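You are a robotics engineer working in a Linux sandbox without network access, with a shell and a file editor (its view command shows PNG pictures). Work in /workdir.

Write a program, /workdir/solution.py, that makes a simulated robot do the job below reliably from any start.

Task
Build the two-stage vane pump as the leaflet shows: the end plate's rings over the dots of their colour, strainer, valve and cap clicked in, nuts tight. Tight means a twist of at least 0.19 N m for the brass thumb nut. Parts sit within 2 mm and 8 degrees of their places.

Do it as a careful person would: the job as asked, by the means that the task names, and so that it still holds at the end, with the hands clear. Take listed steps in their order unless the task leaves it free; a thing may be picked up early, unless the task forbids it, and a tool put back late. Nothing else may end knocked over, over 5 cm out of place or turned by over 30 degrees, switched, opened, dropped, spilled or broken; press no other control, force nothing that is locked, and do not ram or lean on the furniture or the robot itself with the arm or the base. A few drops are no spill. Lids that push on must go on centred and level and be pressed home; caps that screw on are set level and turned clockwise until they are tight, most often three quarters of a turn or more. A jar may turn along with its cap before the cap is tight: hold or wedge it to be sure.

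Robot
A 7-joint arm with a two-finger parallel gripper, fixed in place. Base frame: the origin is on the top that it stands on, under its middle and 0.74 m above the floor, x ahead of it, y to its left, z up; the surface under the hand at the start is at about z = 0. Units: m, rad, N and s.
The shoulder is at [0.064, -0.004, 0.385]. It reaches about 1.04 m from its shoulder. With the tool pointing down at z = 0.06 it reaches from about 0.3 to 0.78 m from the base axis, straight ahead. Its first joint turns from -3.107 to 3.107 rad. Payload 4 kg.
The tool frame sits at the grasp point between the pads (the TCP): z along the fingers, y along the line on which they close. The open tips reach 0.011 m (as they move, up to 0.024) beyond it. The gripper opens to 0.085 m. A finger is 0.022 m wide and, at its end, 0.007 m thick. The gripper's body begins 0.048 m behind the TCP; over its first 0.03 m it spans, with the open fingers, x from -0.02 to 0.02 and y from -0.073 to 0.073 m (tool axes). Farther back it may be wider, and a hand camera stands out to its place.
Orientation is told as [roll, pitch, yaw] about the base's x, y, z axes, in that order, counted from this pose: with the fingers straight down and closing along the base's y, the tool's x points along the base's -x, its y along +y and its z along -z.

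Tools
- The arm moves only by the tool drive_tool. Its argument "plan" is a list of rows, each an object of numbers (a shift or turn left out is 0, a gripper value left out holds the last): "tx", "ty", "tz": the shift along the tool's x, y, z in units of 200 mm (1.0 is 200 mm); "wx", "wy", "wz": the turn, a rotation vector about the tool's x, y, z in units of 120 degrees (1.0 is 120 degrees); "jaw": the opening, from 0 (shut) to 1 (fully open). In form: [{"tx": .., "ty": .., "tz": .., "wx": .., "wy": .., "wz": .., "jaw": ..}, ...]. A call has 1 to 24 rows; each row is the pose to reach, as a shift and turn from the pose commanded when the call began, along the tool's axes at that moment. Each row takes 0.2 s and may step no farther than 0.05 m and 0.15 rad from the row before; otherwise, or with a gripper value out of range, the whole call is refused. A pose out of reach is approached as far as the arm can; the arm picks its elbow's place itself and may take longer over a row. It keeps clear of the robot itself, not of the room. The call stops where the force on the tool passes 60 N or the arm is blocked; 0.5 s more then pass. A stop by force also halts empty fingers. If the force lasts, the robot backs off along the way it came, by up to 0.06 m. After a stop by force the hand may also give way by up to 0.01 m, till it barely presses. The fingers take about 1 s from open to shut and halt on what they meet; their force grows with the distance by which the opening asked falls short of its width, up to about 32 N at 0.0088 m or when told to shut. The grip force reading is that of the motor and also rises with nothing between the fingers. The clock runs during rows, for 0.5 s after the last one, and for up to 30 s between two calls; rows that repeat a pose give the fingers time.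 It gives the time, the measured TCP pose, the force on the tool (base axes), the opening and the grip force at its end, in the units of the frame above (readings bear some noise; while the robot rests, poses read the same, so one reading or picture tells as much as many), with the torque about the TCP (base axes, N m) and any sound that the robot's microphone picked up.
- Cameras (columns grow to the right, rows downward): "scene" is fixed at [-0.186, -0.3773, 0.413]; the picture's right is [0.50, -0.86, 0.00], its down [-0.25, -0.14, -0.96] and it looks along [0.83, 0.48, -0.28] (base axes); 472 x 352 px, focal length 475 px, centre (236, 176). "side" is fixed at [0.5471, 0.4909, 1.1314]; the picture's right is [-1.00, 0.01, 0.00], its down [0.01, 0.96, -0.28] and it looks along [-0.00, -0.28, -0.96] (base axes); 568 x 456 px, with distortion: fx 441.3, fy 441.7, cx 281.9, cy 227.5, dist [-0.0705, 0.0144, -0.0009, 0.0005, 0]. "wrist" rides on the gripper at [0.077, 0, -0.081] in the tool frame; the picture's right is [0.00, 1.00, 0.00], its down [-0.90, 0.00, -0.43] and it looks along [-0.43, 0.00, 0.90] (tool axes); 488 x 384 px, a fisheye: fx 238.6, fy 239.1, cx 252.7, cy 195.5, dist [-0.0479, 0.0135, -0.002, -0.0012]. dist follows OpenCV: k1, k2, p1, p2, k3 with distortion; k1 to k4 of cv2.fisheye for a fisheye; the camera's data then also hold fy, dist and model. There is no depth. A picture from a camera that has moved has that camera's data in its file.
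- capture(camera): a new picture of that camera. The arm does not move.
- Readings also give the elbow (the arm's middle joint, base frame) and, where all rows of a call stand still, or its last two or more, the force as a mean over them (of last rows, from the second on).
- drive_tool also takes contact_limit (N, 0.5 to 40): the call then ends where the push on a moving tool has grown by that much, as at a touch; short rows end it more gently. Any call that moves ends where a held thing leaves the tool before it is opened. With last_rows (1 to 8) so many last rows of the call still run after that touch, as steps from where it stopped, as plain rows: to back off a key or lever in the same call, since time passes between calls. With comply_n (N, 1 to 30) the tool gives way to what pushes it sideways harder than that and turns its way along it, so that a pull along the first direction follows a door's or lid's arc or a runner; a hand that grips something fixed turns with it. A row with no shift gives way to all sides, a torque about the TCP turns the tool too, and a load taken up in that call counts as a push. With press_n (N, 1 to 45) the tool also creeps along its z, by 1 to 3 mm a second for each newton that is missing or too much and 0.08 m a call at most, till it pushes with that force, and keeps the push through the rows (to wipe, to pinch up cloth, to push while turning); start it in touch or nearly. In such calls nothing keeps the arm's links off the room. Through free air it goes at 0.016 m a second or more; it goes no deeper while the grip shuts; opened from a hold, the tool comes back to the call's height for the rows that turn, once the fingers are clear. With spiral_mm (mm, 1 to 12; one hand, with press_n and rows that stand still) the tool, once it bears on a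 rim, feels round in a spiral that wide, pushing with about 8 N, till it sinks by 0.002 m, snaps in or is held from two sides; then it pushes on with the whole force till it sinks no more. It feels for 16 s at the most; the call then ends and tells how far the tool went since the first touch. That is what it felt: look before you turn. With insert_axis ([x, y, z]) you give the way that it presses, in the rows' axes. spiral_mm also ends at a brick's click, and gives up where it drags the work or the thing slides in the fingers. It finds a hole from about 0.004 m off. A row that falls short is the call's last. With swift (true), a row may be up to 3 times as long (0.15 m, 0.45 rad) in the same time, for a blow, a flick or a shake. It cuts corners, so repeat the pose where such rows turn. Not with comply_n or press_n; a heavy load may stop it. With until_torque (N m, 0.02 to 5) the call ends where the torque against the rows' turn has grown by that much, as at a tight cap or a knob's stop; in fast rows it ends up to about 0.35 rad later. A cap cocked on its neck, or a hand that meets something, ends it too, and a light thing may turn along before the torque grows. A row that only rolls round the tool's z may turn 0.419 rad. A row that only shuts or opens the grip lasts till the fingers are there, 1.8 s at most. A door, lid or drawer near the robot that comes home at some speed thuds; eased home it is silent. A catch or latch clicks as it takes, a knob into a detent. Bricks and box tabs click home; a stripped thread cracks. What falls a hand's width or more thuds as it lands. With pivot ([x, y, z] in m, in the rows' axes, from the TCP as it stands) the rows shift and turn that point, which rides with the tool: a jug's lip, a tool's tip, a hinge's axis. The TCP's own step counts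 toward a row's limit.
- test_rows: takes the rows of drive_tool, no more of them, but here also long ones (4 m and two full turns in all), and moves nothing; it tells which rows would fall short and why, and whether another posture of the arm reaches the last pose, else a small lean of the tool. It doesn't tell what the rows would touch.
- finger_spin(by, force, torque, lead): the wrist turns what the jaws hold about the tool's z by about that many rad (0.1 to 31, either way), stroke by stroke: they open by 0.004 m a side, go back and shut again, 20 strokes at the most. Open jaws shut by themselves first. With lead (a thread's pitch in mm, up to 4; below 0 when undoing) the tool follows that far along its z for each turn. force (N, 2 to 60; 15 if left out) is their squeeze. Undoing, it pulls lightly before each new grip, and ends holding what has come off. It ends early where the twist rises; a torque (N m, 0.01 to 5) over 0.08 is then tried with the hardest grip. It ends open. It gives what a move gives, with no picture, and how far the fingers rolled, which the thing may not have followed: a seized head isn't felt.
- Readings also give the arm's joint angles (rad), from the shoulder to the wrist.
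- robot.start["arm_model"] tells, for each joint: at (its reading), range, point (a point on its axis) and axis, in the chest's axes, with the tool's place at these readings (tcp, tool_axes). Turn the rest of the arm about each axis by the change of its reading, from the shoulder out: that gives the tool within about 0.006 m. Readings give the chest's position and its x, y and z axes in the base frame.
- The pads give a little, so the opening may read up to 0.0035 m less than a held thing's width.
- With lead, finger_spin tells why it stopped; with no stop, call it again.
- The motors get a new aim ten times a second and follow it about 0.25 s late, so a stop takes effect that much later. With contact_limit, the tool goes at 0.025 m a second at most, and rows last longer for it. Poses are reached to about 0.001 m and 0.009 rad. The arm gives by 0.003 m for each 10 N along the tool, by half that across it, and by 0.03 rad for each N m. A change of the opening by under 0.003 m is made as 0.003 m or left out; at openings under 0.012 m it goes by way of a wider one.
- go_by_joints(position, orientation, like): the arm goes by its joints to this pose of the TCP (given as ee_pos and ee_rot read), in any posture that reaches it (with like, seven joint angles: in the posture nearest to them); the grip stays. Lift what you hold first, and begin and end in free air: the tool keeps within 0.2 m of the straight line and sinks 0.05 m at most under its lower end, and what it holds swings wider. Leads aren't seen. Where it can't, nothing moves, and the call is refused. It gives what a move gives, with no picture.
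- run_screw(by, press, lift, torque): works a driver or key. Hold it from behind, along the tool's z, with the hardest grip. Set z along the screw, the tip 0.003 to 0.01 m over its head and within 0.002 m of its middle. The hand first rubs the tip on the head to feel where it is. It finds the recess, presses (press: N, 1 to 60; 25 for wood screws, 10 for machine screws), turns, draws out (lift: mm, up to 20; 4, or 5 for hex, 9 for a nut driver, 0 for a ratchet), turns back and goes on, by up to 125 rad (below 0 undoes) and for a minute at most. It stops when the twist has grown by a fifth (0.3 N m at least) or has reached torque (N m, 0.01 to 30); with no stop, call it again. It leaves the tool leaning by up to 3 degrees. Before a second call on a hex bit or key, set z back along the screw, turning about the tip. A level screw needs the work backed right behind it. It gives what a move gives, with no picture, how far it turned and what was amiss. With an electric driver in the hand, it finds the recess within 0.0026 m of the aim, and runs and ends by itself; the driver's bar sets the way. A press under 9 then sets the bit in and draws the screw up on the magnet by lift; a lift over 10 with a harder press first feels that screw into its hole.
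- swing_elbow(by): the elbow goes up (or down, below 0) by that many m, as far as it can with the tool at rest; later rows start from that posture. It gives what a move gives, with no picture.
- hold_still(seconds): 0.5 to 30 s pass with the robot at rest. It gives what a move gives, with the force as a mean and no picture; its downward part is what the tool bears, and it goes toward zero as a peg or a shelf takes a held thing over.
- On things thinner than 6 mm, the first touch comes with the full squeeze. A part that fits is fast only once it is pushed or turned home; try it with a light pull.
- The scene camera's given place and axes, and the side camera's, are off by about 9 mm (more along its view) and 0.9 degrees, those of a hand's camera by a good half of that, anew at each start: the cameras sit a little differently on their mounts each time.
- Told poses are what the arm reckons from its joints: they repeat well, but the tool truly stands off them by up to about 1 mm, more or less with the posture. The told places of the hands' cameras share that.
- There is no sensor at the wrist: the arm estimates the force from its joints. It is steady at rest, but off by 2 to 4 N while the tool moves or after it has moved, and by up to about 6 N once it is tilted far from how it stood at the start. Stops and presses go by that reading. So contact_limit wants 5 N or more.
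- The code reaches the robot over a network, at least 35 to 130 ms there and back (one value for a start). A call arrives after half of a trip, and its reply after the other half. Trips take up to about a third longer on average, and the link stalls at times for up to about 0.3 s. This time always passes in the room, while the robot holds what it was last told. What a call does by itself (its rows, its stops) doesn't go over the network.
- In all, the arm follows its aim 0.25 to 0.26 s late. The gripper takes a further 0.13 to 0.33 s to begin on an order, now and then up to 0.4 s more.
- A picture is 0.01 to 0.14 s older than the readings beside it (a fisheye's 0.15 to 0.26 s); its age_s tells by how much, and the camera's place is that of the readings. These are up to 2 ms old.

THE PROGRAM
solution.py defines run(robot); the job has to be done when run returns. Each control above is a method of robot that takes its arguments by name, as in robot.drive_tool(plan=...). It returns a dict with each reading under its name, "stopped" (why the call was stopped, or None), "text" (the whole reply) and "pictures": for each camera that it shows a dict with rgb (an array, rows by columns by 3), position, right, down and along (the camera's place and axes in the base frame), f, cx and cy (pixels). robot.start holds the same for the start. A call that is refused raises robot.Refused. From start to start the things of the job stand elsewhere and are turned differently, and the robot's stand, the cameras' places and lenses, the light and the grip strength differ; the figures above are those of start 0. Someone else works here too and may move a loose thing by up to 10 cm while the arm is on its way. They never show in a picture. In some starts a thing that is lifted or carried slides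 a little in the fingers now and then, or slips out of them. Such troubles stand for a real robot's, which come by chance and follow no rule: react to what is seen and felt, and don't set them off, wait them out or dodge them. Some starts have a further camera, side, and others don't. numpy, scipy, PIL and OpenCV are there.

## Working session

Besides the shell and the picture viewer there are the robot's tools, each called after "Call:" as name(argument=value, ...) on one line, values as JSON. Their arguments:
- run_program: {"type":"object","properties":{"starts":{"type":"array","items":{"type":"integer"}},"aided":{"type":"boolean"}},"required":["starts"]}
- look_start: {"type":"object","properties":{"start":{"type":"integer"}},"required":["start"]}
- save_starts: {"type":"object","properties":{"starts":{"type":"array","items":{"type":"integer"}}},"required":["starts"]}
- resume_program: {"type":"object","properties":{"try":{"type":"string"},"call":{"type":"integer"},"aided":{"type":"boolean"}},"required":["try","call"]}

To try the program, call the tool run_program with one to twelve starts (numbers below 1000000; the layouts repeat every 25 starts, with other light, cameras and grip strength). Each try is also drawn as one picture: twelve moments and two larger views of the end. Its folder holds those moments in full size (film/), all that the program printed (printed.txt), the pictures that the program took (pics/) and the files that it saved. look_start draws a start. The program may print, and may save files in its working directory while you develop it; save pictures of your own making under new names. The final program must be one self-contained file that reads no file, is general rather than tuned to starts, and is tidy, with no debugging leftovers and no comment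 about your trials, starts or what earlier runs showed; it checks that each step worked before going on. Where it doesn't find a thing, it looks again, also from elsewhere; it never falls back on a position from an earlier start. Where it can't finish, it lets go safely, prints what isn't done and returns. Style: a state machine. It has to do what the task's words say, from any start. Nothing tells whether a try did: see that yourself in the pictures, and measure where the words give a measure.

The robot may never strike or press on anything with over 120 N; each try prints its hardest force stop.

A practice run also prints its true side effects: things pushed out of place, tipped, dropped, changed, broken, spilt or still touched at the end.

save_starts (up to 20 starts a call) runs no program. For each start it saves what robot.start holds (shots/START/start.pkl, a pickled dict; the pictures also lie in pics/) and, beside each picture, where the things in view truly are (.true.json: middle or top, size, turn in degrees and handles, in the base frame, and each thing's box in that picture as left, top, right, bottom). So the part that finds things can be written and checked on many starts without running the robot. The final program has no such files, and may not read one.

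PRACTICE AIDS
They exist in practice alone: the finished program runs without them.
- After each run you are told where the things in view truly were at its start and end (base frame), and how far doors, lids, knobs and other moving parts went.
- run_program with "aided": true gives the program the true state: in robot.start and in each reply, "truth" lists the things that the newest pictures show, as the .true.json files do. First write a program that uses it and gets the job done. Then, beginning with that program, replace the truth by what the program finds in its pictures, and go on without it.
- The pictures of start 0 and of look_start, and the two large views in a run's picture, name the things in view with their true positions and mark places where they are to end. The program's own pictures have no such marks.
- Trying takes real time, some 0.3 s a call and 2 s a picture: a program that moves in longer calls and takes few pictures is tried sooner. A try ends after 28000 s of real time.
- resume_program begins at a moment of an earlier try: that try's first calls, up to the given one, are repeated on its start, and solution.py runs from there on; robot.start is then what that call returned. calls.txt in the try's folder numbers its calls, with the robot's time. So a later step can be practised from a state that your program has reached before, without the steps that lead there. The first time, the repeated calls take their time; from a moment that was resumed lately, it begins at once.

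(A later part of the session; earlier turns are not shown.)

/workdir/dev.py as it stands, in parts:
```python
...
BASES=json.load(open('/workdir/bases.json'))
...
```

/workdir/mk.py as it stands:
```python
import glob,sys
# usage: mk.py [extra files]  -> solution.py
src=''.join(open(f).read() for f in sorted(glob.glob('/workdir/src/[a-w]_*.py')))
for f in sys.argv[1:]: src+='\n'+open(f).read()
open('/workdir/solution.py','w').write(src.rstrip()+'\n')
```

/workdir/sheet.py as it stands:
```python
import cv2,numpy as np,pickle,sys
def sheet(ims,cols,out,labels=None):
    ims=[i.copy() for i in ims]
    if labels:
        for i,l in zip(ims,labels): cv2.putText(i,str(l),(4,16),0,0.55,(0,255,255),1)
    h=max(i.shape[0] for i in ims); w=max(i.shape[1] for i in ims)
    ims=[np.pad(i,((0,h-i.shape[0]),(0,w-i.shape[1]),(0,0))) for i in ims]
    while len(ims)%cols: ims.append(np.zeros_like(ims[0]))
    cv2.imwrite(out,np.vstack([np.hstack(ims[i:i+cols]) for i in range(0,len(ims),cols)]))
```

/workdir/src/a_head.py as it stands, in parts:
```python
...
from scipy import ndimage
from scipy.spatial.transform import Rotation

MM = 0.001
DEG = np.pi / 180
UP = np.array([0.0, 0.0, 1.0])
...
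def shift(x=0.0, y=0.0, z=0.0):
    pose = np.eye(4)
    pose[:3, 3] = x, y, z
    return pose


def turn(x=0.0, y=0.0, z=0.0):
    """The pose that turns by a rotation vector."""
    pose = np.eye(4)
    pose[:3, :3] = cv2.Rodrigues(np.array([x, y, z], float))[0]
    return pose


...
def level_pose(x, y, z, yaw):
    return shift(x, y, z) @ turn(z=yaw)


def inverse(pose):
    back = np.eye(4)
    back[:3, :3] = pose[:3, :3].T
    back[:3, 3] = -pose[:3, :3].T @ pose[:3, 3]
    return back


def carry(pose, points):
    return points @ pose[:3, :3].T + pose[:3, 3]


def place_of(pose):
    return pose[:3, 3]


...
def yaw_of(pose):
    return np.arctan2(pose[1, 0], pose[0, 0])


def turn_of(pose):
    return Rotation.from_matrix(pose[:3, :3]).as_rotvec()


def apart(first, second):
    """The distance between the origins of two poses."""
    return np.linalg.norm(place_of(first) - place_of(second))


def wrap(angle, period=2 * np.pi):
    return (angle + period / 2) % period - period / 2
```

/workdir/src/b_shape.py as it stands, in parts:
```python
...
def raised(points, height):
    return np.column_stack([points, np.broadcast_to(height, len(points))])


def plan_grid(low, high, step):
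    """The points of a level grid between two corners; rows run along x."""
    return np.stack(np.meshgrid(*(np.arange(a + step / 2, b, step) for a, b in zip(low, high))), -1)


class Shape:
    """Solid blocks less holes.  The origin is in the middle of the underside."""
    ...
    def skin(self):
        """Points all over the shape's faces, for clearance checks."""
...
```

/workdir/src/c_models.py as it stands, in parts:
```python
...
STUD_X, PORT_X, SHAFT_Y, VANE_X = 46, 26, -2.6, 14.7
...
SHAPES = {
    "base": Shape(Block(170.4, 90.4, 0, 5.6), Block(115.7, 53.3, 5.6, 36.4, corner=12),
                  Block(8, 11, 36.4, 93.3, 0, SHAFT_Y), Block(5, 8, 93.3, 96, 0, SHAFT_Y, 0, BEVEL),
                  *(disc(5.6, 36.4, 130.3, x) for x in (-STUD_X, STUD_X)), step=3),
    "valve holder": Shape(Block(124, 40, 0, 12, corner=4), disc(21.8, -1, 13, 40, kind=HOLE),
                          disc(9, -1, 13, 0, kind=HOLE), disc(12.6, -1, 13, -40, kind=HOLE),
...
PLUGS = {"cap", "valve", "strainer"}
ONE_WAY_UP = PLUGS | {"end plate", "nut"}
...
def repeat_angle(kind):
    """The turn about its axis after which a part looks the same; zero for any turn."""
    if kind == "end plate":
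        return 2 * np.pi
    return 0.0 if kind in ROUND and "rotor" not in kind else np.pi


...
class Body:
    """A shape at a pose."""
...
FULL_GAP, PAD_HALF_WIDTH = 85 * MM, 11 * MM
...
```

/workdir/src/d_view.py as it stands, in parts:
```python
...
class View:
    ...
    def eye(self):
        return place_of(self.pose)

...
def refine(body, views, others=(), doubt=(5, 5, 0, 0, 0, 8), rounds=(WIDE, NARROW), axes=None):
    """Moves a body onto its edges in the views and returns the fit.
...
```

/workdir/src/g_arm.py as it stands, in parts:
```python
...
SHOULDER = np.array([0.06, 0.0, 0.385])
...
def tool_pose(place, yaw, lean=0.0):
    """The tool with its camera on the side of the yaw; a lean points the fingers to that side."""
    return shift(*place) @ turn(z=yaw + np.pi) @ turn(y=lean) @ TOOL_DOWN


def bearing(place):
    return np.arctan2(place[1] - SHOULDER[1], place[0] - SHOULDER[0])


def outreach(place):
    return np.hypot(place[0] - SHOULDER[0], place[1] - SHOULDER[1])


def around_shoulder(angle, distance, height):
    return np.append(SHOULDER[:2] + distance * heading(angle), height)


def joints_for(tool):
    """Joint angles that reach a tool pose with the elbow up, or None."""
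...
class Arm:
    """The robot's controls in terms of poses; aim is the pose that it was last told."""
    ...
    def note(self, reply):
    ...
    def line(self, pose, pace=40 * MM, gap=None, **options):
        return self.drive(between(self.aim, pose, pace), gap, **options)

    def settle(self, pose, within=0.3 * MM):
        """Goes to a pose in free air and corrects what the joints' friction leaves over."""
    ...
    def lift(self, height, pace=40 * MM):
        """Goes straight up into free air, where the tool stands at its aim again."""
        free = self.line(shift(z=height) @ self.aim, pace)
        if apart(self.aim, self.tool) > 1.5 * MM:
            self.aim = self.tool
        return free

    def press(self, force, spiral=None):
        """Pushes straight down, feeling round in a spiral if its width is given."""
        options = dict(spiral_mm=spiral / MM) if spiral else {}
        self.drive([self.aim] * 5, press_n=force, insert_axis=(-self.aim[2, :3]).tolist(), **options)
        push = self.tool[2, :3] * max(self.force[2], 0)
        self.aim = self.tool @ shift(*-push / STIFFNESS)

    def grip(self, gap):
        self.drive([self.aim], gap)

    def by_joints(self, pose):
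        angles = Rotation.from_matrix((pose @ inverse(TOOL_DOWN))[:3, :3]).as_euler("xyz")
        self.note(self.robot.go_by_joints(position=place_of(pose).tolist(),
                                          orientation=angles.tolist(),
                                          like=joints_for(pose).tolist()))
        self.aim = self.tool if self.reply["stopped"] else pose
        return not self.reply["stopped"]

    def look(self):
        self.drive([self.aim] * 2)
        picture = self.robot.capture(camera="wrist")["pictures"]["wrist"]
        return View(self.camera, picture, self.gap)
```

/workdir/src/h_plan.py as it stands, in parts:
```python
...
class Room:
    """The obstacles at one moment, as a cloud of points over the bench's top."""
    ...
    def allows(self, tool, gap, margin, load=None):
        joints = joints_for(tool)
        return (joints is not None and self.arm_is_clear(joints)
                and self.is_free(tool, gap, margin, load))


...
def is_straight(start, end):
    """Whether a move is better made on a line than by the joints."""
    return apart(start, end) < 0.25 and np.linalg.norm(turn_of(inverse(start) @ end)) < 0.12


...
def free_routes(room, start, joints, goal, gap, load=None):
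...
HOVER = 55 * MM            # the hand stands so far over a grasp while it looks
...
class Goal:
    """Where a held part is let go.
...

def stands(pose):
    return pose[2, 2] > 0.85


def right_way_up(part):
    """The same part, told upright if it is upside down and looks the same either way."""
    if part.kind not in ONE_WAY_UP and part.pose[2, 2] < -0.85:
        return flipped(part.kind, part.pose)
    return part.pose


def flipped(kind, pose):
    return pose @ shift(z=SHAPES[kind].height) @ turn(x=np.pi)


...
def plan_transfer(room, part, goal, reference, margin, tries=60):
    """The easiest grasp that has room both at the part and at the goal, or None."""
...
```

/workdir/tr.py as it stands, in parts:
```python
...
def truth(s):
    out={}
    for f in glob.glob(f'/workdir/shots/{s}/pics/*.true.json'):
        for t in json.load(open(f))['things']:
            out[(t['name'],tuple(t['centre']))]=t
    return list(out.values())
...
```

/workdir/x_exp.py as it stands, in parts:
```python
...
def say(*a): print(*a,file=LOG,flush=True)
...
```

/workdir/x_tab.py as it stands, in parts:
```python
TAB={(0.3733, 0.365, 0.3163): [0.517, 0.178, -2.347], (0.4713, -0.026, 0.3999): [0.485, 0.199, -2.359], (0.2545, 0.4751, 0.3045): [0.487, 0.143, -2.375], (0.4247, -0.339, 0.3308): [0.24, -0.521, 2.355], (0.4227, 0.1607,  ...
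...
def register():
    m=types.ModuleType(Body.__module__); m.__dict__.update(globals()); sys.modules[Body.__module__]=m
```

```bash
cd /workdir; cat > src/k_job.py <<'E'

# ---------------------------------------------------------------------------------------------
# The job
# ---------------------------------------------------------------------------------------------

@dataclass(eq=False)
class Step:
    """One part of the leaflet.  Heights are those of its underside over the base's, in mm."""
    kind: str
    x: float
    y: float
    seat: float
    entry: float        # where it meets the shaft, the studs or its hole
    deck: float         # the top of the stack under the fingers
    fall: float = 0.0   # it is let go so far over its seat


def leaflet_steps():
    shaft, studs = 96, 132
    both = (-1, 1)
    return [
        Step("tall rotor", 0, SHAFT_Y, 36.4, shaft, 36.4),
        Step("tall stator", 0, 0, 36.4, studs, 36.4),
        *(Step("tall vane", side * VANE_X, SHAFT_Y, 36.4, 66.4, 66.4, fall=12) for side in both),
        Step("middle plate", 0, 0, 66.4, studs, 66.4),
        Step("short rotor", 0, SHAFT_Y, 74.4, shaft, 74.4),
        Step("short stator", 0, 0, 74.4, studs, 74.4),
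        *(Step("short vane", side * VANE_X, SHAFT_Y, 74.4, 92.4, 92.4, fall=10) for side in both),
        Step("end plate", 0, 0, 92.4, studs, 92.4),
        Step("cap", 0, 0, 94.4, 102.4, 102.4),
        Step("valve", PORT_X, 0, 94.4, 102.4, 102.4),
        Step("strainer", -PORT_X, 0, 94.4, 102.4, 102.4),
        *(Step("spacer", side * STUD_X, 0, 102.4, studs, 102.4) for side in both),
        *(Step("nut", side * STUD_X, 0, 118.4, studs, 118.4) for side in both)]


class Trouble(Exception):
    """Something that the present state can't deal with."""


class Assembler:
    """The state machine: each state is a method that returns the next one."""

    def __init__(self, robot):
        self.robot, self.arm = robot, Arm(robot)
        self.stand = Body("robot stand", np.eye(4))
        self.base = None
        self.things = []        # what lies on the bench
        self.built = []         # what sits on the base
        self.steps = leaflet_steps()
        self.part = self.transfer = self.hold = None

    def run(self, state=None):
        state = state or self.find_base
        while state:
            self.entering(state)  # dev
            state = state()

    # ----- helpers -----

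    def others(self, *without):
        return [body for body in [self.base] + self.built + self.things if body not in without]

    def room(self, *without):
        return Room([self.stand] + self.others(*without), self.base.pose[2, 3])

    def travel(self, goal):
        arm = self.arm
        load = None if self.hold is None else Body(self.part.kind, self.hold)
        room = self.room(self.part) if load else self.room()
        for route in free_routes(room, arm.aim, arm.joints, goal, arm.gap, load):
            start = arm.aim
            self.say('route', len(route))  # dev
            try:
                if all(arm.line(pose) if is_straight(arm.aim, pose) else arm.by_joints(pose)
                       for pose in route):
                    return
                raise Trouble("the arm was stopped on its way")
            except self.robot.Refused as why:
                self.say('refused', why)  # dev
                if arm.aim is not start:
                    return self.travel(goal)
        raise Trouble("there is no free way")

    def aimed(self, target, distance, yaw, lean):
        """The tool pose at which the camera looks at a target from a distance."""
        tool = tool_pose((0, 0, 0), yaw, lean)
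        camera = tool @ self.arm.camera.mount
        return shift(*(target - carry(camera, distance * UP))) @ tool

    def seat_of(self, step, rise=0.0):
        return self.base.pose @ shift(step.x * MM, step.y * MM, (step.seat + rise) * MM)

    def goal_of(self, step):
        return Goal(self.seat_of(step, step.fall), self.base.pose[2, 3] + step.deck * MM,
                    (step.entry - step.seat - step.fall) * MM, repeat_angle(step.kind), True)

    def far_yaw(self):
        """The direction along the base that points away from the robot."""
        away = bearing(place_of(self.base.pose))
        return away + wrap(yaw_of(self.base.pose) - away, np.pi)

    # ----- states -----

    def calibrate(self):
        middle, views = carry(self.base.pose, 50 * MM * UP), []
        for angle, lean, distance in ((-90, 0, 0.25), (0, 25, 0.25), (0, 0, 0.23), (90, -25, 0.24),
                                      (90, 0, 0.23)):
            self.travel(self.aimed(middle, distance, self.far_yaw() + angle * DEG, lean * DEG))
            views.append(self.arm.look())
        fit = calibrate(self.base, views)
        self.say('calibrated', fit.values / np.repeat([MM, DEG, MM, DEG], 3), fit.support)  # dev
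        return self.survey

    def choose(self):
        """Picks the part for the next step, and the grasp that takes it there or to a free spot."""
        if not self.steps:
            return self.retreat
        step = self.steps[0]
        parts = [body for body in self.things if body.kind == step.kind]
        parts.sort(key=lambda body: (body is not self.part, apart(body.pose, self.base.pose)))
        for margin in (3 * MM, 1 * MM):
            for self.part in parts:
                self.transfer = plan_transfer(self.room(self.part), self.part, self.goal_of(step),
                                              self.far_yaw(), margin)
                if self.transfer:
                    return self.approach
        for margin in (3 * MM, 1 * MM):
            for self.part in parts:
                self.transfer = self.plan_staging(margin)
                if self.transfer:
                    return self.approach
        raise Trouble(f"the {step.kind} can't be grasped")

    def plan_staging(self, margin):
        part, room = self.part, self.room(self.part)
        for goal in staging_goals(room, part, self.base):
            transfer = plan_transfer(room, part, goal, bearing(place_of(goal.pose)), margin, tries=25)
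            if transfer:
                return transfer
        return None

    def approach(self):
        """Goes over the part and looks where exactly it lies."""
        arm, part, transfer = self.arm, self.part, self.transfer
        planned = part.pose
        self.say('plan', part.kind, 'hold', place_of(transfer.hold) / MM, 'up', transfer.hold[:3, 2], transfer.goal.on_pump, transfer.opening)  # dev
        self.travel(shift(z=HOVER) @ planned @ inverse(transfer.hold))
        arm.grip(transfer.opening)
        view = arm.look()
        fit = refine(part, [view], self.others(part), doubt=(4, 4, 0, 0, 0, 6))
        self.keep(view, 'hover', fit, planned)  # dev
        if fit.support < 0.4:
            return self.survey
        return self.grasp

    def grasp(self):
        arm, part, transfer = self.arm, self.part, self.transfer
        tool = part.pose @ inverse(transfer.hold)
        arm.settle(shift(z=20 * MM) @ tool, within=0.6 * MM)
        if not arm.line(tool, pace=5 * MM, contact_limit=8):
            raise Trouble("the fingers met something")
        arm.grip(0.0)
        self.hold = inverse(arm.tool) @ part.pose
        self.say('gripped', arm.gap, arm.reply['finger_force'], place_of(self.hold) / MM, arm.force)  # dev
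        self.hold = transfer.hold @ shift(*place_of(inverse(transfer.hold) @ self.hold))
        self.hold[1, 3] = transfer.hold[1, 3]
        arm.line(shift(z=10 * MM) @ tool, pace=5 * MM)
        arm.line(shift(z=HOVER) @ tool, pace=20 * MM)
        return self.bring

    def holds_part(self):
        return abs(self.arm.gap - self.transfer.width + 1.5 * MM) < 3 * MM

    def tool_at(self, rise):
        return shift(z=rise) @ self.transfer.target @ inverse(self.hold)

    def rise(self):
        """How far the held part is above its target."""
        return (self.arm.tool @ self.hold)[2, 3] - self.transfer.target[2, 3]

    def bring(self):
        """Carries the part over its goal and looks how it sits in the hand."""
        arm, part, goal = self.arm, self.part, self.transfer.goal
        self.travel(self.tool_at(goal.stroke + 20 * MM))
        view = arm.look()
        if not self.holds_part():
            raise Trouble("the part is gone")
        part.pose = expected = view.tool @ self.hold
        fit = refine(part, [view], doubt=(1, 0.2, 1.5, 0.3, 2, 2 if "rotor" in part.kind else 0.3),
                     axes=view.tool)
        self.keep(view, 'hand', fit, expected)  # dev
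        self.hold = inverse(view.tool) @ part.pose
        return self.insert if goal.on_pump else self.set_down

    def set_down(self):
        arm = self.arm
        arm.settle(self.tool_at(5 * MM), within=1 * MM)
        arm.line(self.tool_at(-1 * MM), pace=2 * MM, contact_limit=5)
        self.let_go()
        self.part.pose = self.transfer.target
        return self.choose

    def let_go(self):
        self.arm.grip(self.transfer.width + 8 * MM)
        self.hold = None
        self.arm.lift(self.transfer.goal.stroke + 30 * MM, pace=15 * MM)

    def insert(self):
        arm, goal = self.arm, self.transfer.goal
        arm.settle(self.tool_at(goal.stroke + 3 * MM))
        self.say('settled', place_of(inverse(self.transfer.target) @ arm.tool @ self.hold) / MM, turn_of(inverse(self.transfer.target) @ arm.tool @ self.hold) / DEG, arm.force)  # dev
        for _ in range(4):
            aim = shift(z=-self.rise() - 1.5 * MM) @ arm.aim
            arm.line(aim, pace=5 * MM, contact_limit=8)
            self.say('down', place_of(inverse(self.transfer.target) @ arm.tool @ self.hold) / MM, arm.force, arm.reply['stopped'], self.extra())  # dev
            if self.rise() < 1.5 * MM:
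                break
            if self.part.kind == "nut":
                return self.screw
            arm.press(10, spiral=3 * MM)
            self.say('spiral', place_of(inverse(self.transfer.target) @ arm.tool @ self.hold) / MM, arm.force, self.extra())  # dev
            if self.rise() < 1.5 * MM:
                break
        else:
            raise Trouble("it doesn't go in")
        if self.part.kind == "nut":
            return self.screw
        if self.part.kind in PLUGS:
            arm.press(30)
            self.say('press', place_of(inverse(self.transfer.target) @ arm.tool @ self.hold) / MM, arm.force, self.extra())  # dev
            arm.line(shift(z=1 * MM) @ arm.tool)
        self.let_go()
        return self.check

    def screw(self):
        arm = self.arm
        for _ in range(5):
            arm.note(self.robot.finger_spin(by=20, force=15, torque=0.3, lead=1.0))
            arm.aim = arm.tool
            self.say('spin', self.rise() / MM, arm.gap, self.extra())  # dev
            if "twist" in arm.reply["text"]:
                break
        self.let_go()
        return self.check

    def check(self):
        step, part = self.steps[0], self.part
        self.things.remove(part)
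        part.pose = expected = shift(z=-step.fall * MM) @ self.transfer.target
        self.built.append(part)
        self.arm.grip(FULL_GAP)
        view = self.arm.look()
        fit = refine(part, [view], self.others(part), doubt=(1, 1, 1, 0, 0, 3))
        self.keep(view, 'seat', fit, expected)  # dev
        self.steps.pop(0)
        return self.choose

    def retreat(self):
        self.travel(tool_pose(around_shoulder(bearing(place_of(self.base.pose)), 0.36, 0.33), self.far_yaw()))
        return None


def run(robot):
    Assembler(robot).run()
E
cat >> src/h_plan.py <<'E'


def staging_goals(room, part, base):
    """Free spots within easy reach, with the attitude that brings a part nearer to its step."""
    spots = plan_grid((-0.36, -0.16), (0.36, 0.14), 20 * MM).reshape(-1, 2)
    spots = carry(base.pose, raised(spots, 0.0))
    spots[:, 2] = room.floor
    free = cKDTree(room.points[:, :2]).query(spots[:, :2])[0] - part.shape.radius
    reach = np.linalg.norm(spots[:, :2] - SHOULDER[:2], axis=1)
    cost = (4 * np.maximum(0.07 - free, 0) + 2 * np.maximum(np.abs(reach - 0.52) - 0.08, 0)
            + 0.1 * np.linalg.norm(spots - part.middle, axis=1))
    cost[(free < 25 * MM) | (np.linalg.norm(spots - part.middle, axis=1) < 30 * MM)] = np.inf
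    chosen = []
    for spot in spots[np.argsort(cost)[:np.isfinite(cost).sum()]]:
        if len(chosen) < 4 and all(np.linalg.norm(spot - other) > 60 * MM for other in chosen):
            chosen.append(spot)
    for spot in chosen:
        if stands(right_way_up(part)):
            yield Goal(shift(*spot), room.floor)
        else:
            lying = level_pose(*spot, bearing(spot)) @ shift(z=part.shape.half[0]) @ turn(y=-np.pi / 2)
            yield Goal(lying @ shift(*-part.shape.middle), room.floor, repeat=2 * np.pi)
E
sed -i 's/^from scipy.spatial.transform import Rotation/from scipy.spatial import cKDTree\nfrom scipy.spatial.transform import Rotation/' src/a_head.py
cat > x_dev.py <<'E'
import pickle,os,time,traceback,json
np.set_printoptions(precision=2,suppress=True,linewidth=200)
LOG=open('log.txt','w'); T0=time.time()
class Counted:
    def __init__(s,robot,n=0): s.r=robot; s.n=n; s.start=robot.start; s.Refused=robot.Refused; s.truth={}
    def __getattr__(s,k):
        f=getattr(s.r,k)
        def call(**a):
            s.n+=1; o=f(**a)
            if k=='capture' and o.get('truth'): s.truth=o['truth']
            return o
        return call
def _say(self,*a): print(f"   [{self.robot.n} {self.arm.reply['clock']:.0f}s]",*a,file=LOG,flush=True)
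def _entering(self,state):
    print(f"{state.__name__} [{self.robot.n} {self.arm.reply['clock']:.0f}s real {time.time()-T0:.0f} cpu {time.process_time():.0f}]",self.steps[0].kind if self.steps else '',file=LOG,flush=True)
    os.makedirs('st',exist_ok=True); r=self.robot; self.robot=self.arm.robot=None
    pickle.dump((state.__name__,self.__dict__),open(f'st/{r.n}.pkl','wb')); self.robot=self.arm.robot=r
def _extra(self):
    skip=('clock','ee_','ft_','finger_','joint','elbow','chest','mean force')
    return ' | '.join(l for l in self.arm.reply['text'].split('\n') if not l.startswith(skip))
def _keep(self,view,name,fit,expected):
    p=self.part; e=inverse(expected)@p.pose
    self.say(name,p.kind,'sup %.2f n %d'%(fit.support,fit.count),(carry(e,p.shape.middle)-p.shape.middle)/MM,turn_of(e)/DEG)
    os.makedirs('k',exist_ok=True)
    pickle.dump(dict(view=small(view),part=(p.kind,p.pose),expected=expected,others=[(b.kind,b.pose) for b in self.others(p)]),open(f'k/{self.robot.n:04d}_{name}_{p.kind.replace(" ","_")}.pkl','wb'))
def small(view): return dict(image=(view.image*255).astype(np.float16),tool=view.tool,gap=view.gap,mount=view.camera.mount,noise=view.noise)
Assembler.say=_say; Assembler.entering=_entering; Assembler.extra=_extra; Assembler.keep=_keep
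Shape.__reduce__=lambda s: (shape_named,(next(k for k,v in SHAPES.items() if v is s),))
def shape_named(k): return SHAPES[k]
def run(robot):
    register()
    res=json.load(open('/workdir/resume.json')) if os.path.exists('/workdir/resume.json') else None
    try:
        if res and robot.start['clock']>0:
            name,d=pickle.load(open(f"/workdir/runs/{res[0]}/st/{res[1]}.pkl",'rb'))
            a=Assembler.__new__(Assembler); a.__dict__.update(d); a.robot=a.arm.robot=Counted(robot,res[1])
            if len(res)>2: exec(res[2])
            a.run(getattr(a,name))
        else:
            a=Assembler(Counted(robot)); a.run()
    except Exception:
        traceback.print_exc(file=LOG); LOG.flush(); print('EXC',traceback.format_exc().strip().split('\n')[-1])
E
cat > x_aid.py <<'E'
NAMES={'steel spacer':'spacer','inlet strainer':'strainer','exhaust valve':'valve','shaft cap':'cap','brass thumb nut':'nut'}
def from_truth(t,z0):
    k=NAMES.get(t['name'],t['name'])
    if k not in SHAPES: return None
    P=level_pose(*t['centre'][:2],t['foot_top_z'][0]+z0,t['yaw']*DEG)
    if t['tilt']>45: P=level_pose(*t['centre'][:2],SHAPES[k].half[0]+z0,t['yaw']*DEG+np.pi)@turn(y=np.pi/2)@shift(*-SHAPES[k].middle)
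    return Body(k,P)
def _find_base(self):
    x,y,yaw=TAB[tuple(self.robot.start['ee_pos'])]; self.base=Body('base',level_pose(x,y,0,yaw))
    self.things=[Body('leaflet',self.base.pose@shift(-0.04,0.19,0)@turn(x=-29.6*DEG))]
    return self.calibrate
def survey(self):
    self.things=[b for b in self.things if b.kind=='leaflet']; seen={}; views=[]
    for u in (-0.25,0.25):
        t=carry(self.base.pose,np.array([u,0,0]))
        for lean in (0.2,0.4,0.6,0,-0.2):
            T=self.aimed(t,0.36,bearing(t),lean)
            if self.room().allows(T,FULL_GAP,0.02): break
        self.travel(T); views.append(self.arm.look())
        for t in self.robot.truth: seen[t['name'],tuple(t['centre'])]=t
    for t in seen.values():
        b=from_truth(t,self.base.pose[2,3])
        if b and np.linalg.norm(b.middle[:2]-self.base.pose[:2,3])>0.05 or b and b.middle[2]<0.03: self.things.append(b)
    for b in self.things:
        if b.kind in PLUGS and not stands(b.pose):
            best=None
            for k in range(24):
                c=Body(b.kind,shift(*b.middle)@turn(z=k*15*DEG)@shift(*-b.middle)@b.pose); f=refine(c,views,doubt=(2,2,0,0,0,8))
                if best is None or f.support>best[0]: best=(f.support,c.pose,k)
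            b.pose=best[1]; self.say(b.kind,best[0],best[2])
    self.say([b.kind for b in self.things])
    return self.choose
_find_base.__name__='find_base'
Assembler.find_base=_find_base; Assembler.survey=survey
E
python3 mk.py x_tab.py x_dev.py x_aid.py
cat > t15.py <<'E'
from dev import *
exec(open('x_aid.py').read())
np.set_printoptions(precision=2,suppress=True,linewidth=200)
s=int(sys.argv[1]); a=Assembler.__new__(Assembler); a.stand=Body('robot stand',np.eye(4)); a.base=Body('base',level_pose(*BASES[str(s)][:2],0,BASES[str(s)][2])); a.built=[]; a.steps=leaflet_steps(); a.part=None
a.things=[Body('leaflet',a.base.pose@shift(-0.04,0.19,0)@turn(x=-29.6*DEG))]+[b for b in (from_truth(t,0) for t in truth(s)) if b]
a.say=print
while a.steps:
    t0=time.time(); st=a.steps[0]
    if not any(b.kind==st.kind for b in a.things): a.steps.pop(0); continue
    try: a.choose()
    except Trouble as e: print(e,round(time.time()-t0,2)); a.steps.pop(0); continue
    tr=a.transfer; p=a.part; T=p.pose@inverse(tr.hold); U=tr.target@inverse(tr.hold)
    print(p.kind,tr.goal.on_pump,'r %.2f'%outreach(p.middle),'hold',place_of(tr.hold)/MM,'lean %.0f %.0f'%(np.arcsin(T[2,0])/DEG,np.arcsin(U[2,0])/DEG),'yaw %.0f'%(wrap(yaw_of(U)-a.far_yaw())/DEG),joints_for(T),round(time.time()-t0,2))
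    p.pose=tr.target
    if tr.goal.on_pump: p.pose=shift(z=-st.fall*MM)@p.pose; a.things.remove(p); a.built.append(p); a.steps.pop(0)
E
python3 t15.py 19
```

```text
tall rotor True r 0.62 hold [ 0.    0.   28.91] lean -0 -0 yaw -0 [0.64 1.17 0.   1.13 0.   0.84 0.83] 0.12
tall stator True r 0.50 hold [ 0.    0.   25.45] lean -0 -0 yaw 0 [0.12 1.   0.   1.65 0.   0.49 1.23] 0.08
tall vane True r 0.49 hold [-4.    0.   47.41] lean -0 -0 yaw -0 [0.62 0.93 0.   1.69 0.   0.52 0.06] 0.07
tall vane True r 0.52 hold [ 4.    0.   47.41] lean -0 -0 yaw -0 [0.62 0.96 0.   1.61 0.   0.58 0.06] 0.08
middle plate True r 0.25 hold [-4.69  0.   22.89] lean 10 10 yaw -0 [-0.17  0.89  0.    2.41 -1.23 -0.15 -0.96] 0.5
short rotor True r 0.36 hold [ 0.    0.   27.91] lean -0 -0 yaw -0 [0.44 0.89 0.   2.15 0.   0.1  1.85] 0.59
short stator True r 0.68 hold [ 0.    0.   24.95] lean -0 -0 yaw -0 [ 0.27  1.31  0.    0.78  0.    1.05 -1.04] 0.09
short vane True r 0.43 hold [-2.    0.   36.91] lean -0 -0 yaw -0 [-0.13  0.9   0.    1.92 -0.    0.31 -0.76] 0.07
short vane True r 0.52 hold [ 2.    0.   36.91] lean -0 -0 yaw -0 [ 0.76  0.99  0.    1.61  0.    0.54 -0.06] 0.06
end plate True r 0.34 hold [ 0.    0.   24.95] lean -0 -0 yaw 0 [-0.46  0.86  0.    2.23  0.    0.06  1.25] 0.07
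cap True r 0.45 hold [ 4.    0.   36.48] lean -0 -0 yaw -0 [-0.2   0.92  0.    1.86  0.    0.36 -0.03] 0.18
the valve can't be grasped 0.62
strainer True r 0.40 hold [-16.99   0.    32.94] lean -30 60 yaw 180 [-0.06  1.17  0.    1.35 -0.02  1.15 -0.03] 0.45
spacer True r 0.40 hold [ 0.    0.   28.99] lean -0 -0 yaw -0 [-0.56  0.91  0.    2.01  0.    0.23 -0.22] 0.51
spacer True r 0.34 hold [ 0.    0.   28.99] lean -0 -0 yaw -0 [-1.03  0.88  0.    2.2   0.    0.06  0.02] 0.13
nut True r 0.32 hold [ 0.    0.   27.12] lean -0 -0 yaw 0 [-0.76  0.89  0.    2.27  0.   -0.02  0.13] 0.1
```

```bash
cd /workdir; python3 - <<'E'
p='src/h_plan.py'; s=open(p).read()
a=s.index('    for spot in chosen:\n        if stands')
s=s[:a]+'''    for spot in chosen:
        if part.kind not in ("valve", "strainer") and attitude(part) != INVERTED:
            yield Goal(shift(*spot), room.floor)
    for spot in chosen:
        if attitude(part) != STANDING:
            pose = part.pose if attitude(part) == LYING else turn(y=-np.pi / 2)
            pose = turn(z=bearing(spot) - np.arctan2(-pose[1, 2], -pose[0, 2])) @ pose
            yield Goal(resting(part.kind, pose, spot), room.floor, repeat=2 * np.pi)
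'''
a=s.index('def stands(pose)'); b=s.index('def flipped(')
s=s[:a]+'''STANDING, LYING, INVERTED = "standing", "lying", "inverted"


def attitude(part):
    if abs(part.pose[2, 2]) < 0.7:
        return LYING
    return INVERTED if part.kind in ONE_WAY_UP and part.pose[2, 2] < 0 else STANDING


def resting(kind, pose, spot):
    """The pose, turned like the one given, of a part whose middle is over a spot that it rests on."""
    body = Body(kind, pose)
    return shift(*spot[:2] - body.middle[:2], spot[2] - body.skin[:, 2].min()) @ pose


'''+s[b:]
open(p,'w').write(s)
E
python3 t15.py 19 | tail -8;  python3 t15.py 0;  python3 t15.py 13
```

```text
cap True r 0.45 hold [ 4.    0.   36.48] lean -0 -0 yaw -0 [-0.2   0.92  0.    1.86  0.    0.36 -0.03] 0.19
valve False r 0.36 hold [15.    0.   23.93] lean -0 -0 yaw -38 [-0.16  0.88  0.    2.14 -0.    0.13 -1.95] 0.75
valve False r 0.53 hold [15.   -0.   23.93] lean -0 -0 yaw -36 [ 0.15  1.01  0.    1.57  0.    0.56 -0.  ] 0.74
valve True r 0.56 hold [15.82 -0.   36.67] lean 38 -52 yaw -0 [ 0.19  1.08  0.    2.15  0.   -0.74  0.  ] 0.36
strainer True r 0.40 hold [-16.99   0.    32.94] lean -30 60 yaw 180 [-0.06  1.17  0.    1.35 -0.02  1.15 -0.03] 0.44
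spacer True r 0.40 hold [ 0.    0.   28.99] lean -0 -0 yaw -0 [-0.56  0.91  0.    2.01  0.    0.23 -0.22] 0.48
spacer True r 0.34 hold [ 0.    0.   28.99] lean -0 -0 yaw -0 [-1.03  0.88  0.    2.2   0.    0.06  0.02] 0.13
nut True r 0.32 hold [ 0.    0.   27.12] lean -0 -0 yaw 0 [-0.76  0.89  0.    2.27  0.   -0.02  0.13] 0.11
tall rotor True r 0.61 hold [ 0.    0.   28.91] lean -0 -0 yaw 0 [0.23 1.14 0.   1.21 0.   0.79 0.8 ] 0.13
tall stator False r 0.81 hold [-9.5   0.   25.94] lean 30 30 yaw -5 [ 0.65  1.45  0.    0.59  0.55  0.84 -1.21] 1.34
tall stator True r 0.64 hold [ 0.    0.   25.45] lean -0 -0 yaw 0 [ 0.71  1.21  0.    1.03  0.    0.89 -0.  ] 0.07
tall vane True r 0.66 hold [-4.    0.   47.41] lean -0 -0 yaw 0 [0.57 1.23 0.   0.88 0.   1.03 0.63] 0.07
tall vane True r 0.69 hold [ 4.    0.   47.41] lean -0 -0 yaw 0 [0.59 1.28 0.   0.76 0.   1.11 0.61] 0.07
middle plate True r 0.32 hold [ 0.    0.   24.95] lean -0 -0 yaw 0 [0.04 0.86 0.   2.27 0.   0.01 0.94] 0.1
short rotor True r 0.75 hold [-3.51  0.   28.78] lean 10 10 yaw -0 [ 0.74  1.36  0.    0.68  0.03  0.93 -0.14] 0.09
the short stator can't be grasped 0.02
short vane True r 0.55 hold [-2.    0.   36.91] lean -0 -0 yaw 0 [ 0.74  1.04  0.    1.47  0.    0.64 -0.9 ] 0.07
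end plate True r 0.40 hold [ 0.    0.   21.95] lean -0 -0 yaw 0 [-0.1   0.89  0.    2.02  0.    0.23  1.07] 0.05
cap True r 0.56 hold [ 0.    0.   36.48] lean -0 -0 yaw 0 [0.14 1.05 0.   1.44 0.   0.65 0.12] 0.13
valve True r 0.44 hold [-10.61   0.    38.04] lean -45 45 yaw -0 [0.72 1.42 0.   0.85 0.24 1.62 0.27] 0.32
strainer True r 0.35 hold [-15.82   0.    36.67] lean -38 52 yaw 0 [-1.02  1.08  0.    2.18 -1.51  0.65  0.2 ] 0.3
spacer True r 0.59 hold [-8.    0.   28.99] lean -0 -0 yaw 0 [0.09 1.1  0.   1.32 0.   0.72 2.27] 6.7
spacer True r 0.49 hold [ 0.    0.   28.99] lean -0 -0 yaw 0 [-0.54  0.97  0.    1.72  0.    0.45 -0.07] 0.14
nut True r 0.34 hold [ 0.    0.   27.12] lean -0 -0 yaw 0 [ 0.58  0.89  0.    2.2  -0.    0.05 -0.13] 0.1
nut True r 0.24 hold [ 3.48  0.   29.99] lean -10 -10 yaw 0 [ 0.58  0.9   0.    2.34 -0.02  0.08  0.01] 0.37
tall rotor True r 0.32 hold [ 0.    0.   28.91] lean -0 -0 yaw 0 [ 0.67  0.88  0.    2.29 -0.   -0.03  0.36] 0.13
tall stator True r 0.50 hold [ 0.    0.   25.45] lean -0 -0 yaw -0 [ 0.08  1.    0.    1.64 -0.    0.5  -1.14] 0.08
tall vane True r 0.52 hold [-4.    0.   47.41] lean -0 -0 yaw 0 [0.6  0.97 0.   1.56 0.   0.61 0.09] 0.08
tall vane True r 0.55 hold [ 4.    0.   47.41] lean -0 -0 yaw 0 [0.61 1.   0.   1.47 0.   0.67 0.09] 0.07
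middle plate True r 0.31 hold [ 0.    0.   24.95] lean -0 -0 yaw 0 [-0.21  0.86  0.    2.3  -0.   -0.01  0.96] 0.09
short rotor True r 0.29 hold [ 0.    0.   27.91] lean -0 -0 yaw 0 [ 0.4   0.89  0.    2.36  0.   -0.11  2.41] 0.59
short stator True r 0.75 hold [-5.56  0.   25.81] lean 10 10 yaw 0 [ 0.44  1.54  0.    0.26  0.17  1.29 -1.27] 0.09
short vane True r 0.58 hold [-2.    0.   36.91] lean -0 -0 yaw 0 [0.33 1.08 0.   1.34 0.   0.72 1.54] 0.06
short vane True r 0.56 hold [ 2.    0.   36.91] lean -0 -0 yaw 0 [0.47 1.05 0.   1.42 0.   0.67 1.57] 0.06
end plate True r 0.39 hold [ 0.    0.   24.95] lean -0 -0 yaw 0 [-0.34  0.88  0.    2.05  0.    0.21  1.09] 0.07
cap False r 0.38 hold [13.    0.   23.98] lean -0 -0 yaw -29 [-0.01  0.87  0.    2.07 -0.    0.2  -2.32] 7.15
cap False r 0.58 hold [13.    0.   23.98] lean -0 -0 yaw -26 [ 0.32  1.07  0.    1.36  0.    0.71 -0.  ] 2.83
cap True r 0.59 hold [16.24 -0.   32.49] lean 38 -52 yaw -0 [ 0.37  1.07  0.    2.06  0.   -0.65  0.  ] 0.56
the valve can't be grasped 3.58
strainer True r 0.29 hold [ 9.23  0.   38.76] lean 52 -38 yaw 0 [ 1.08  1.33  0.    2.35 -1.5  -0.82 -0.7 ] 0.41
spacer True r 0.21 hold [ 1.39  0.   30.86] lean -10 -10 yaw 0 [ 0.31  0.91  0.    2.44  0.25 -0.03 -0.29] 0.13
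spacer True r 0.31 hold [ 0.    0.   28.99] lean -0 -0 yaw -0 [-0.59  0.88  0.    2.3   0.   -0.04 -0.09] 0.12
nut True r 0.43 hold [ 0.    0.   27.12] lean -0 -0 yaw 0 [-0.04  0.93  0.    1.92  0.    0.29 -0.07] 0.11
```

```bash
cd /workdir; python3 mk.py x_tab.py x_dev.py x_aid.py
```

```text
(no output)
```

Call:
run_program(starts=[19], aided=true)

```text
start 19: the program ran to its end; ended at 44 s after 22 calls; force stops 0; side effects: none; picture: runs/010_start19/film.png
truly, at the start (base frame, m): tall stator middle [0.56, 0.058, 0.015], turned 77.0 degrees; tall rotor middle [0.559, 0.372, 0.015], turned 84.0 degrees; tall vane middle [0.482, 0.303, 0.023], turned -141.0 degrees; tall vane middle [0.458, 0.284, 0.023], turned -141.0 degrees; middle plate middle [0.297, -0.085, 0.016], turned -135.0 degrees; short stator middle [0.715, 0.18, 0.009], turned 136.0 degrees; short rotor middle [0.385, 0.153, 0.009], turned -49.0 degrees; short vane middle [0.483, -0.052, 0.009], turned -51.0 degrees; short vane middle [0.435, 0.356, 0.009], turned -140.0 degrees; end plate middle [0.361, -0.149, 0.017], turned -135.0 degrees; steel spacer middle [0.4, -0.215, 0.008], turned -180.0 degrees; steel spacer middle [0.237, -0.295, 0.008], turned 17.0 degrees; inlet strainer middle [0.456, -0.017, 0.009], turned 174.0 degrees; exhaust valve middle [0.417, -0.063, 0.009], turned -121.0 degrees; shaft cap middle [0.502, -0.09, 0.009], turned 2.0 degrees; brass thumb nut middle [0.293, -0.22, 0.007], turned 144.0 degrees
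truly, at the end (base frame, m): tall stator middle [0.56, 0.058, 0.015], turned 77.0 degrees; tall rotor middle [0.559, 0.372, 0.015], turned 84.0 degrees; tall vane middle [0.482, 0.303, 0.023], turned -141.0 degrees; tall vane middle [0.458, 0.284, 0.023], turned -141.0 degrees; middle plate middle [0.297, -0.085, 0.016], turned -135.0 degrees; short stator middle [0.715, 0.18, 0.009], turned 136.0 degrees; short rotor middle [0.385, 0.153, 0.009], turned -49.0 degrees; short vane middle [0.483, -0.052, 0.009], turned -51.0 degrees; short vane middle [0.435, 0.356, 0.009], turned -140.0 degrees; end plate middle [0.361, -0.149, 0.017], turned -135.0 degrees; steel spacer middle [0.4, -0.215, 0.008], turned -180.0 degrees; steel spacer middle [0.237, -0.295, 0.008], turned 17.0 degrees; inlet strainer middle [0.456, -0.017, 0.009], turned 174.0 degrees; exhaust valve middle [0.417, -0.063, 0.009], turned -121.0 degrees; shaft cap middle [0.502, -0.09, 0.009], turned 2.0 degrees; brass thumb nut middle [0.293, -0.22, 0.007], turned 144.0 degrees
EXC NameError: name 'stands' is not defined
```

```bash
cd /workdir; cat runs/010_start19/log.txt | cut -c1-260
```

```text
find_base [0 0s real 0 cpu 0] tall rotor
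calibrate [0 0s real 0 cpu 0] tall rotor
   [0 0s] route 1
   [3 6s] route 1
   [6 13s] route 1
   [7 13s] refused it found no way there; nothing moved
   [7 13s] route 1
   [10 20s] route 1
   [13 25s] route 1
   [16 31s] calibrated [-4.38  4.3  -8.28  0.04  0.26  0.18 -6.7  -1.46  0.89 -0.05  0.01 -1.23] 0.7749954813958866
survey [16 31s real 11 cpu 1] tall rotor
   [16 31s] route 1
   [19 40s] route 1
Traceback (most recent call last):
  File "solution.py", line 1365, in run
    a=Assembler(Counted(robot)); a.run()
                                 ~~~~~^^
  File "solution.py", line 1111, in run
    state = state()
  File "solution.py", line 1393, in survey
    if b.kind in PLUGS and not stands(b.pose):
                               ^^^^^^
NameError: name 'stands' is not defined
```

```bash
cd /workdir; sed -i 's/not stands(b.pose)/attitude(b)==LYING/' x_aid.py
cat > mk.py <<'E'
import glob,sys,symtable,builtins,re
# usage: mk.py [extra files]  -> solution.py ; with no extras the "# dev" lines are left out
src=''.join(open(f).read() for f in sorted(glob.glob('/workdir/src/[a-w]_*.py')))
if len(sys.argv)==1: src=''.join(l for l in src.splitlines(True) if not l.rstrip().endswith('# dev'))
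for f in sys.argv[1:]: src+='\n'+open(f).read()
open('/workdir/solution.py','w').write(src.rstrip()+'\n')
top=symtable.symtable(src,'s','exec'); known={s.get_name() for s in top.get_symbols() if s.is_assigned() or s.is_imported() or s.is_namespace()}|set(dir(builtins))
def walk(t):
    for s in t.get_symbols():
        if s.is_global() and s.is_referenced() and s.get_name() not in known: print('UNDEFINED',s.get_name(),'in',t.get_name())
    for c in t.get_children(): walk(c)
walk(top)
defs=set(re.findall(r'def (\w+)',src))|set(re.findall(r'\.(\w+)(?=[\w., \[\]]*=[^=])',src))|set(re.findall(r'^    (\w+):',src,re.M))
for n in set(re.findall(r'(?:self|arm|bench)\.(\w+)',src))-defs-{'__dict__'}: print('ATTR?',n)
E
python3 mk.py x_tab.py x_dev.py x_aid.py
```

```text
(no output)
```

Call:
run_program(starts=[19], aided=true)

```text
start 19: the program ran to its end; ended at 465 s after 282 calls; force stops 0; side effects: vane cap is still touched; picture: runs/011_start19/film.png
truly, at the start (base frame, m): tall stator middle [0.56, 0.058, 0.015], turned 77.0 degrees; tall rotor middle [0.559, 0.372, 0.015], turned 84.0 degrees; tall vane middle [0.482, 0.303, 0.023], turned -141.0 degrees; tall vane middle [0.458, 0.284, 0.023], turned -141.0 degrees; middle plate middle [0.297, -0.085, 0.016], turned -135.0 degrees; short stator middle [0.715, 0.18, 0.009], turned 136.0 degrees; short rotor middle [0.385, 0.153, 0.009], turned -49.0 degrees; short vane middle [0.483, -0.052, 0.009], turned -51.0 degrees; short vane middle [0.435, 0.356, 0.009], turned -140.0 degrees; end plate middle [0.361, -0.149, 0.017], turned -135.0 degrees; steel spacer middle [0.4, -0.215, 0.008], turned -180.0 degrees; steel spacer middle [0.237, -0.295, 0.008], turned 17.0 degrees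; inlet strainer middle [0.456, -0.017, 0.009], turned 174.0 degrees; exhaust valve middle [0.417, -0.063, 0.009], turned -121.0 degrees; shaft cap middle [0.502, -0.09, 0.009], turned 2.0 degrees; brass thumb nut middle [0.293, -0.22, 0.007], turned 144.0 degrees
truly, at the end (base frame, m): tall stator middle [0.417, 0.063, 0.053], turned 45.0 degrees; tall rotor middle [0.415, 0.066, 0.053], turned 45.0 degrees; tall vane middle [0.405, 0.055, 0.053], turned -132.0 degrees; tall vane middle [0.426, 0.076, 0.053], turned -135.0 degrees; middle plate middle [0.417, 0.064, 0.072], turned 44.0 degrees; short stator middle [0.417, 0.064, 0.085], turned -135.0 degrees; short rotor middle [0.415, 0.065, 0.085], turned -135.0 degrees; short vane middle [0.425, 0.076, 0.085], turned 46.0 degrees; short vane middle [0.405, 0.055, 0.085], turned -134.0 degrees; end plate middle [0.417, 0.064, 0.099], turned -135.0 degrees; steel spacer middle [0.4, -0.215, 0.008], turned -180.0 degrees; steel spacer middle [0.237, -0.295, 0.008], turned 17.0 degrees; inlet strainer middle [0.456, -0.017, 0.009], turned 174.0 degrees; exhaust valve middle [0.417, -0.063, 0.009], turned -121.0 degrees; shaft cap middle [0.417, 0.064, 0.108], turned 59.0 degrees; brass thumb nut middle [0.293, -0.22, 0.007], turned 144.0 degrees
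EXC <run_path>.Trouble: it doesn't go in
```

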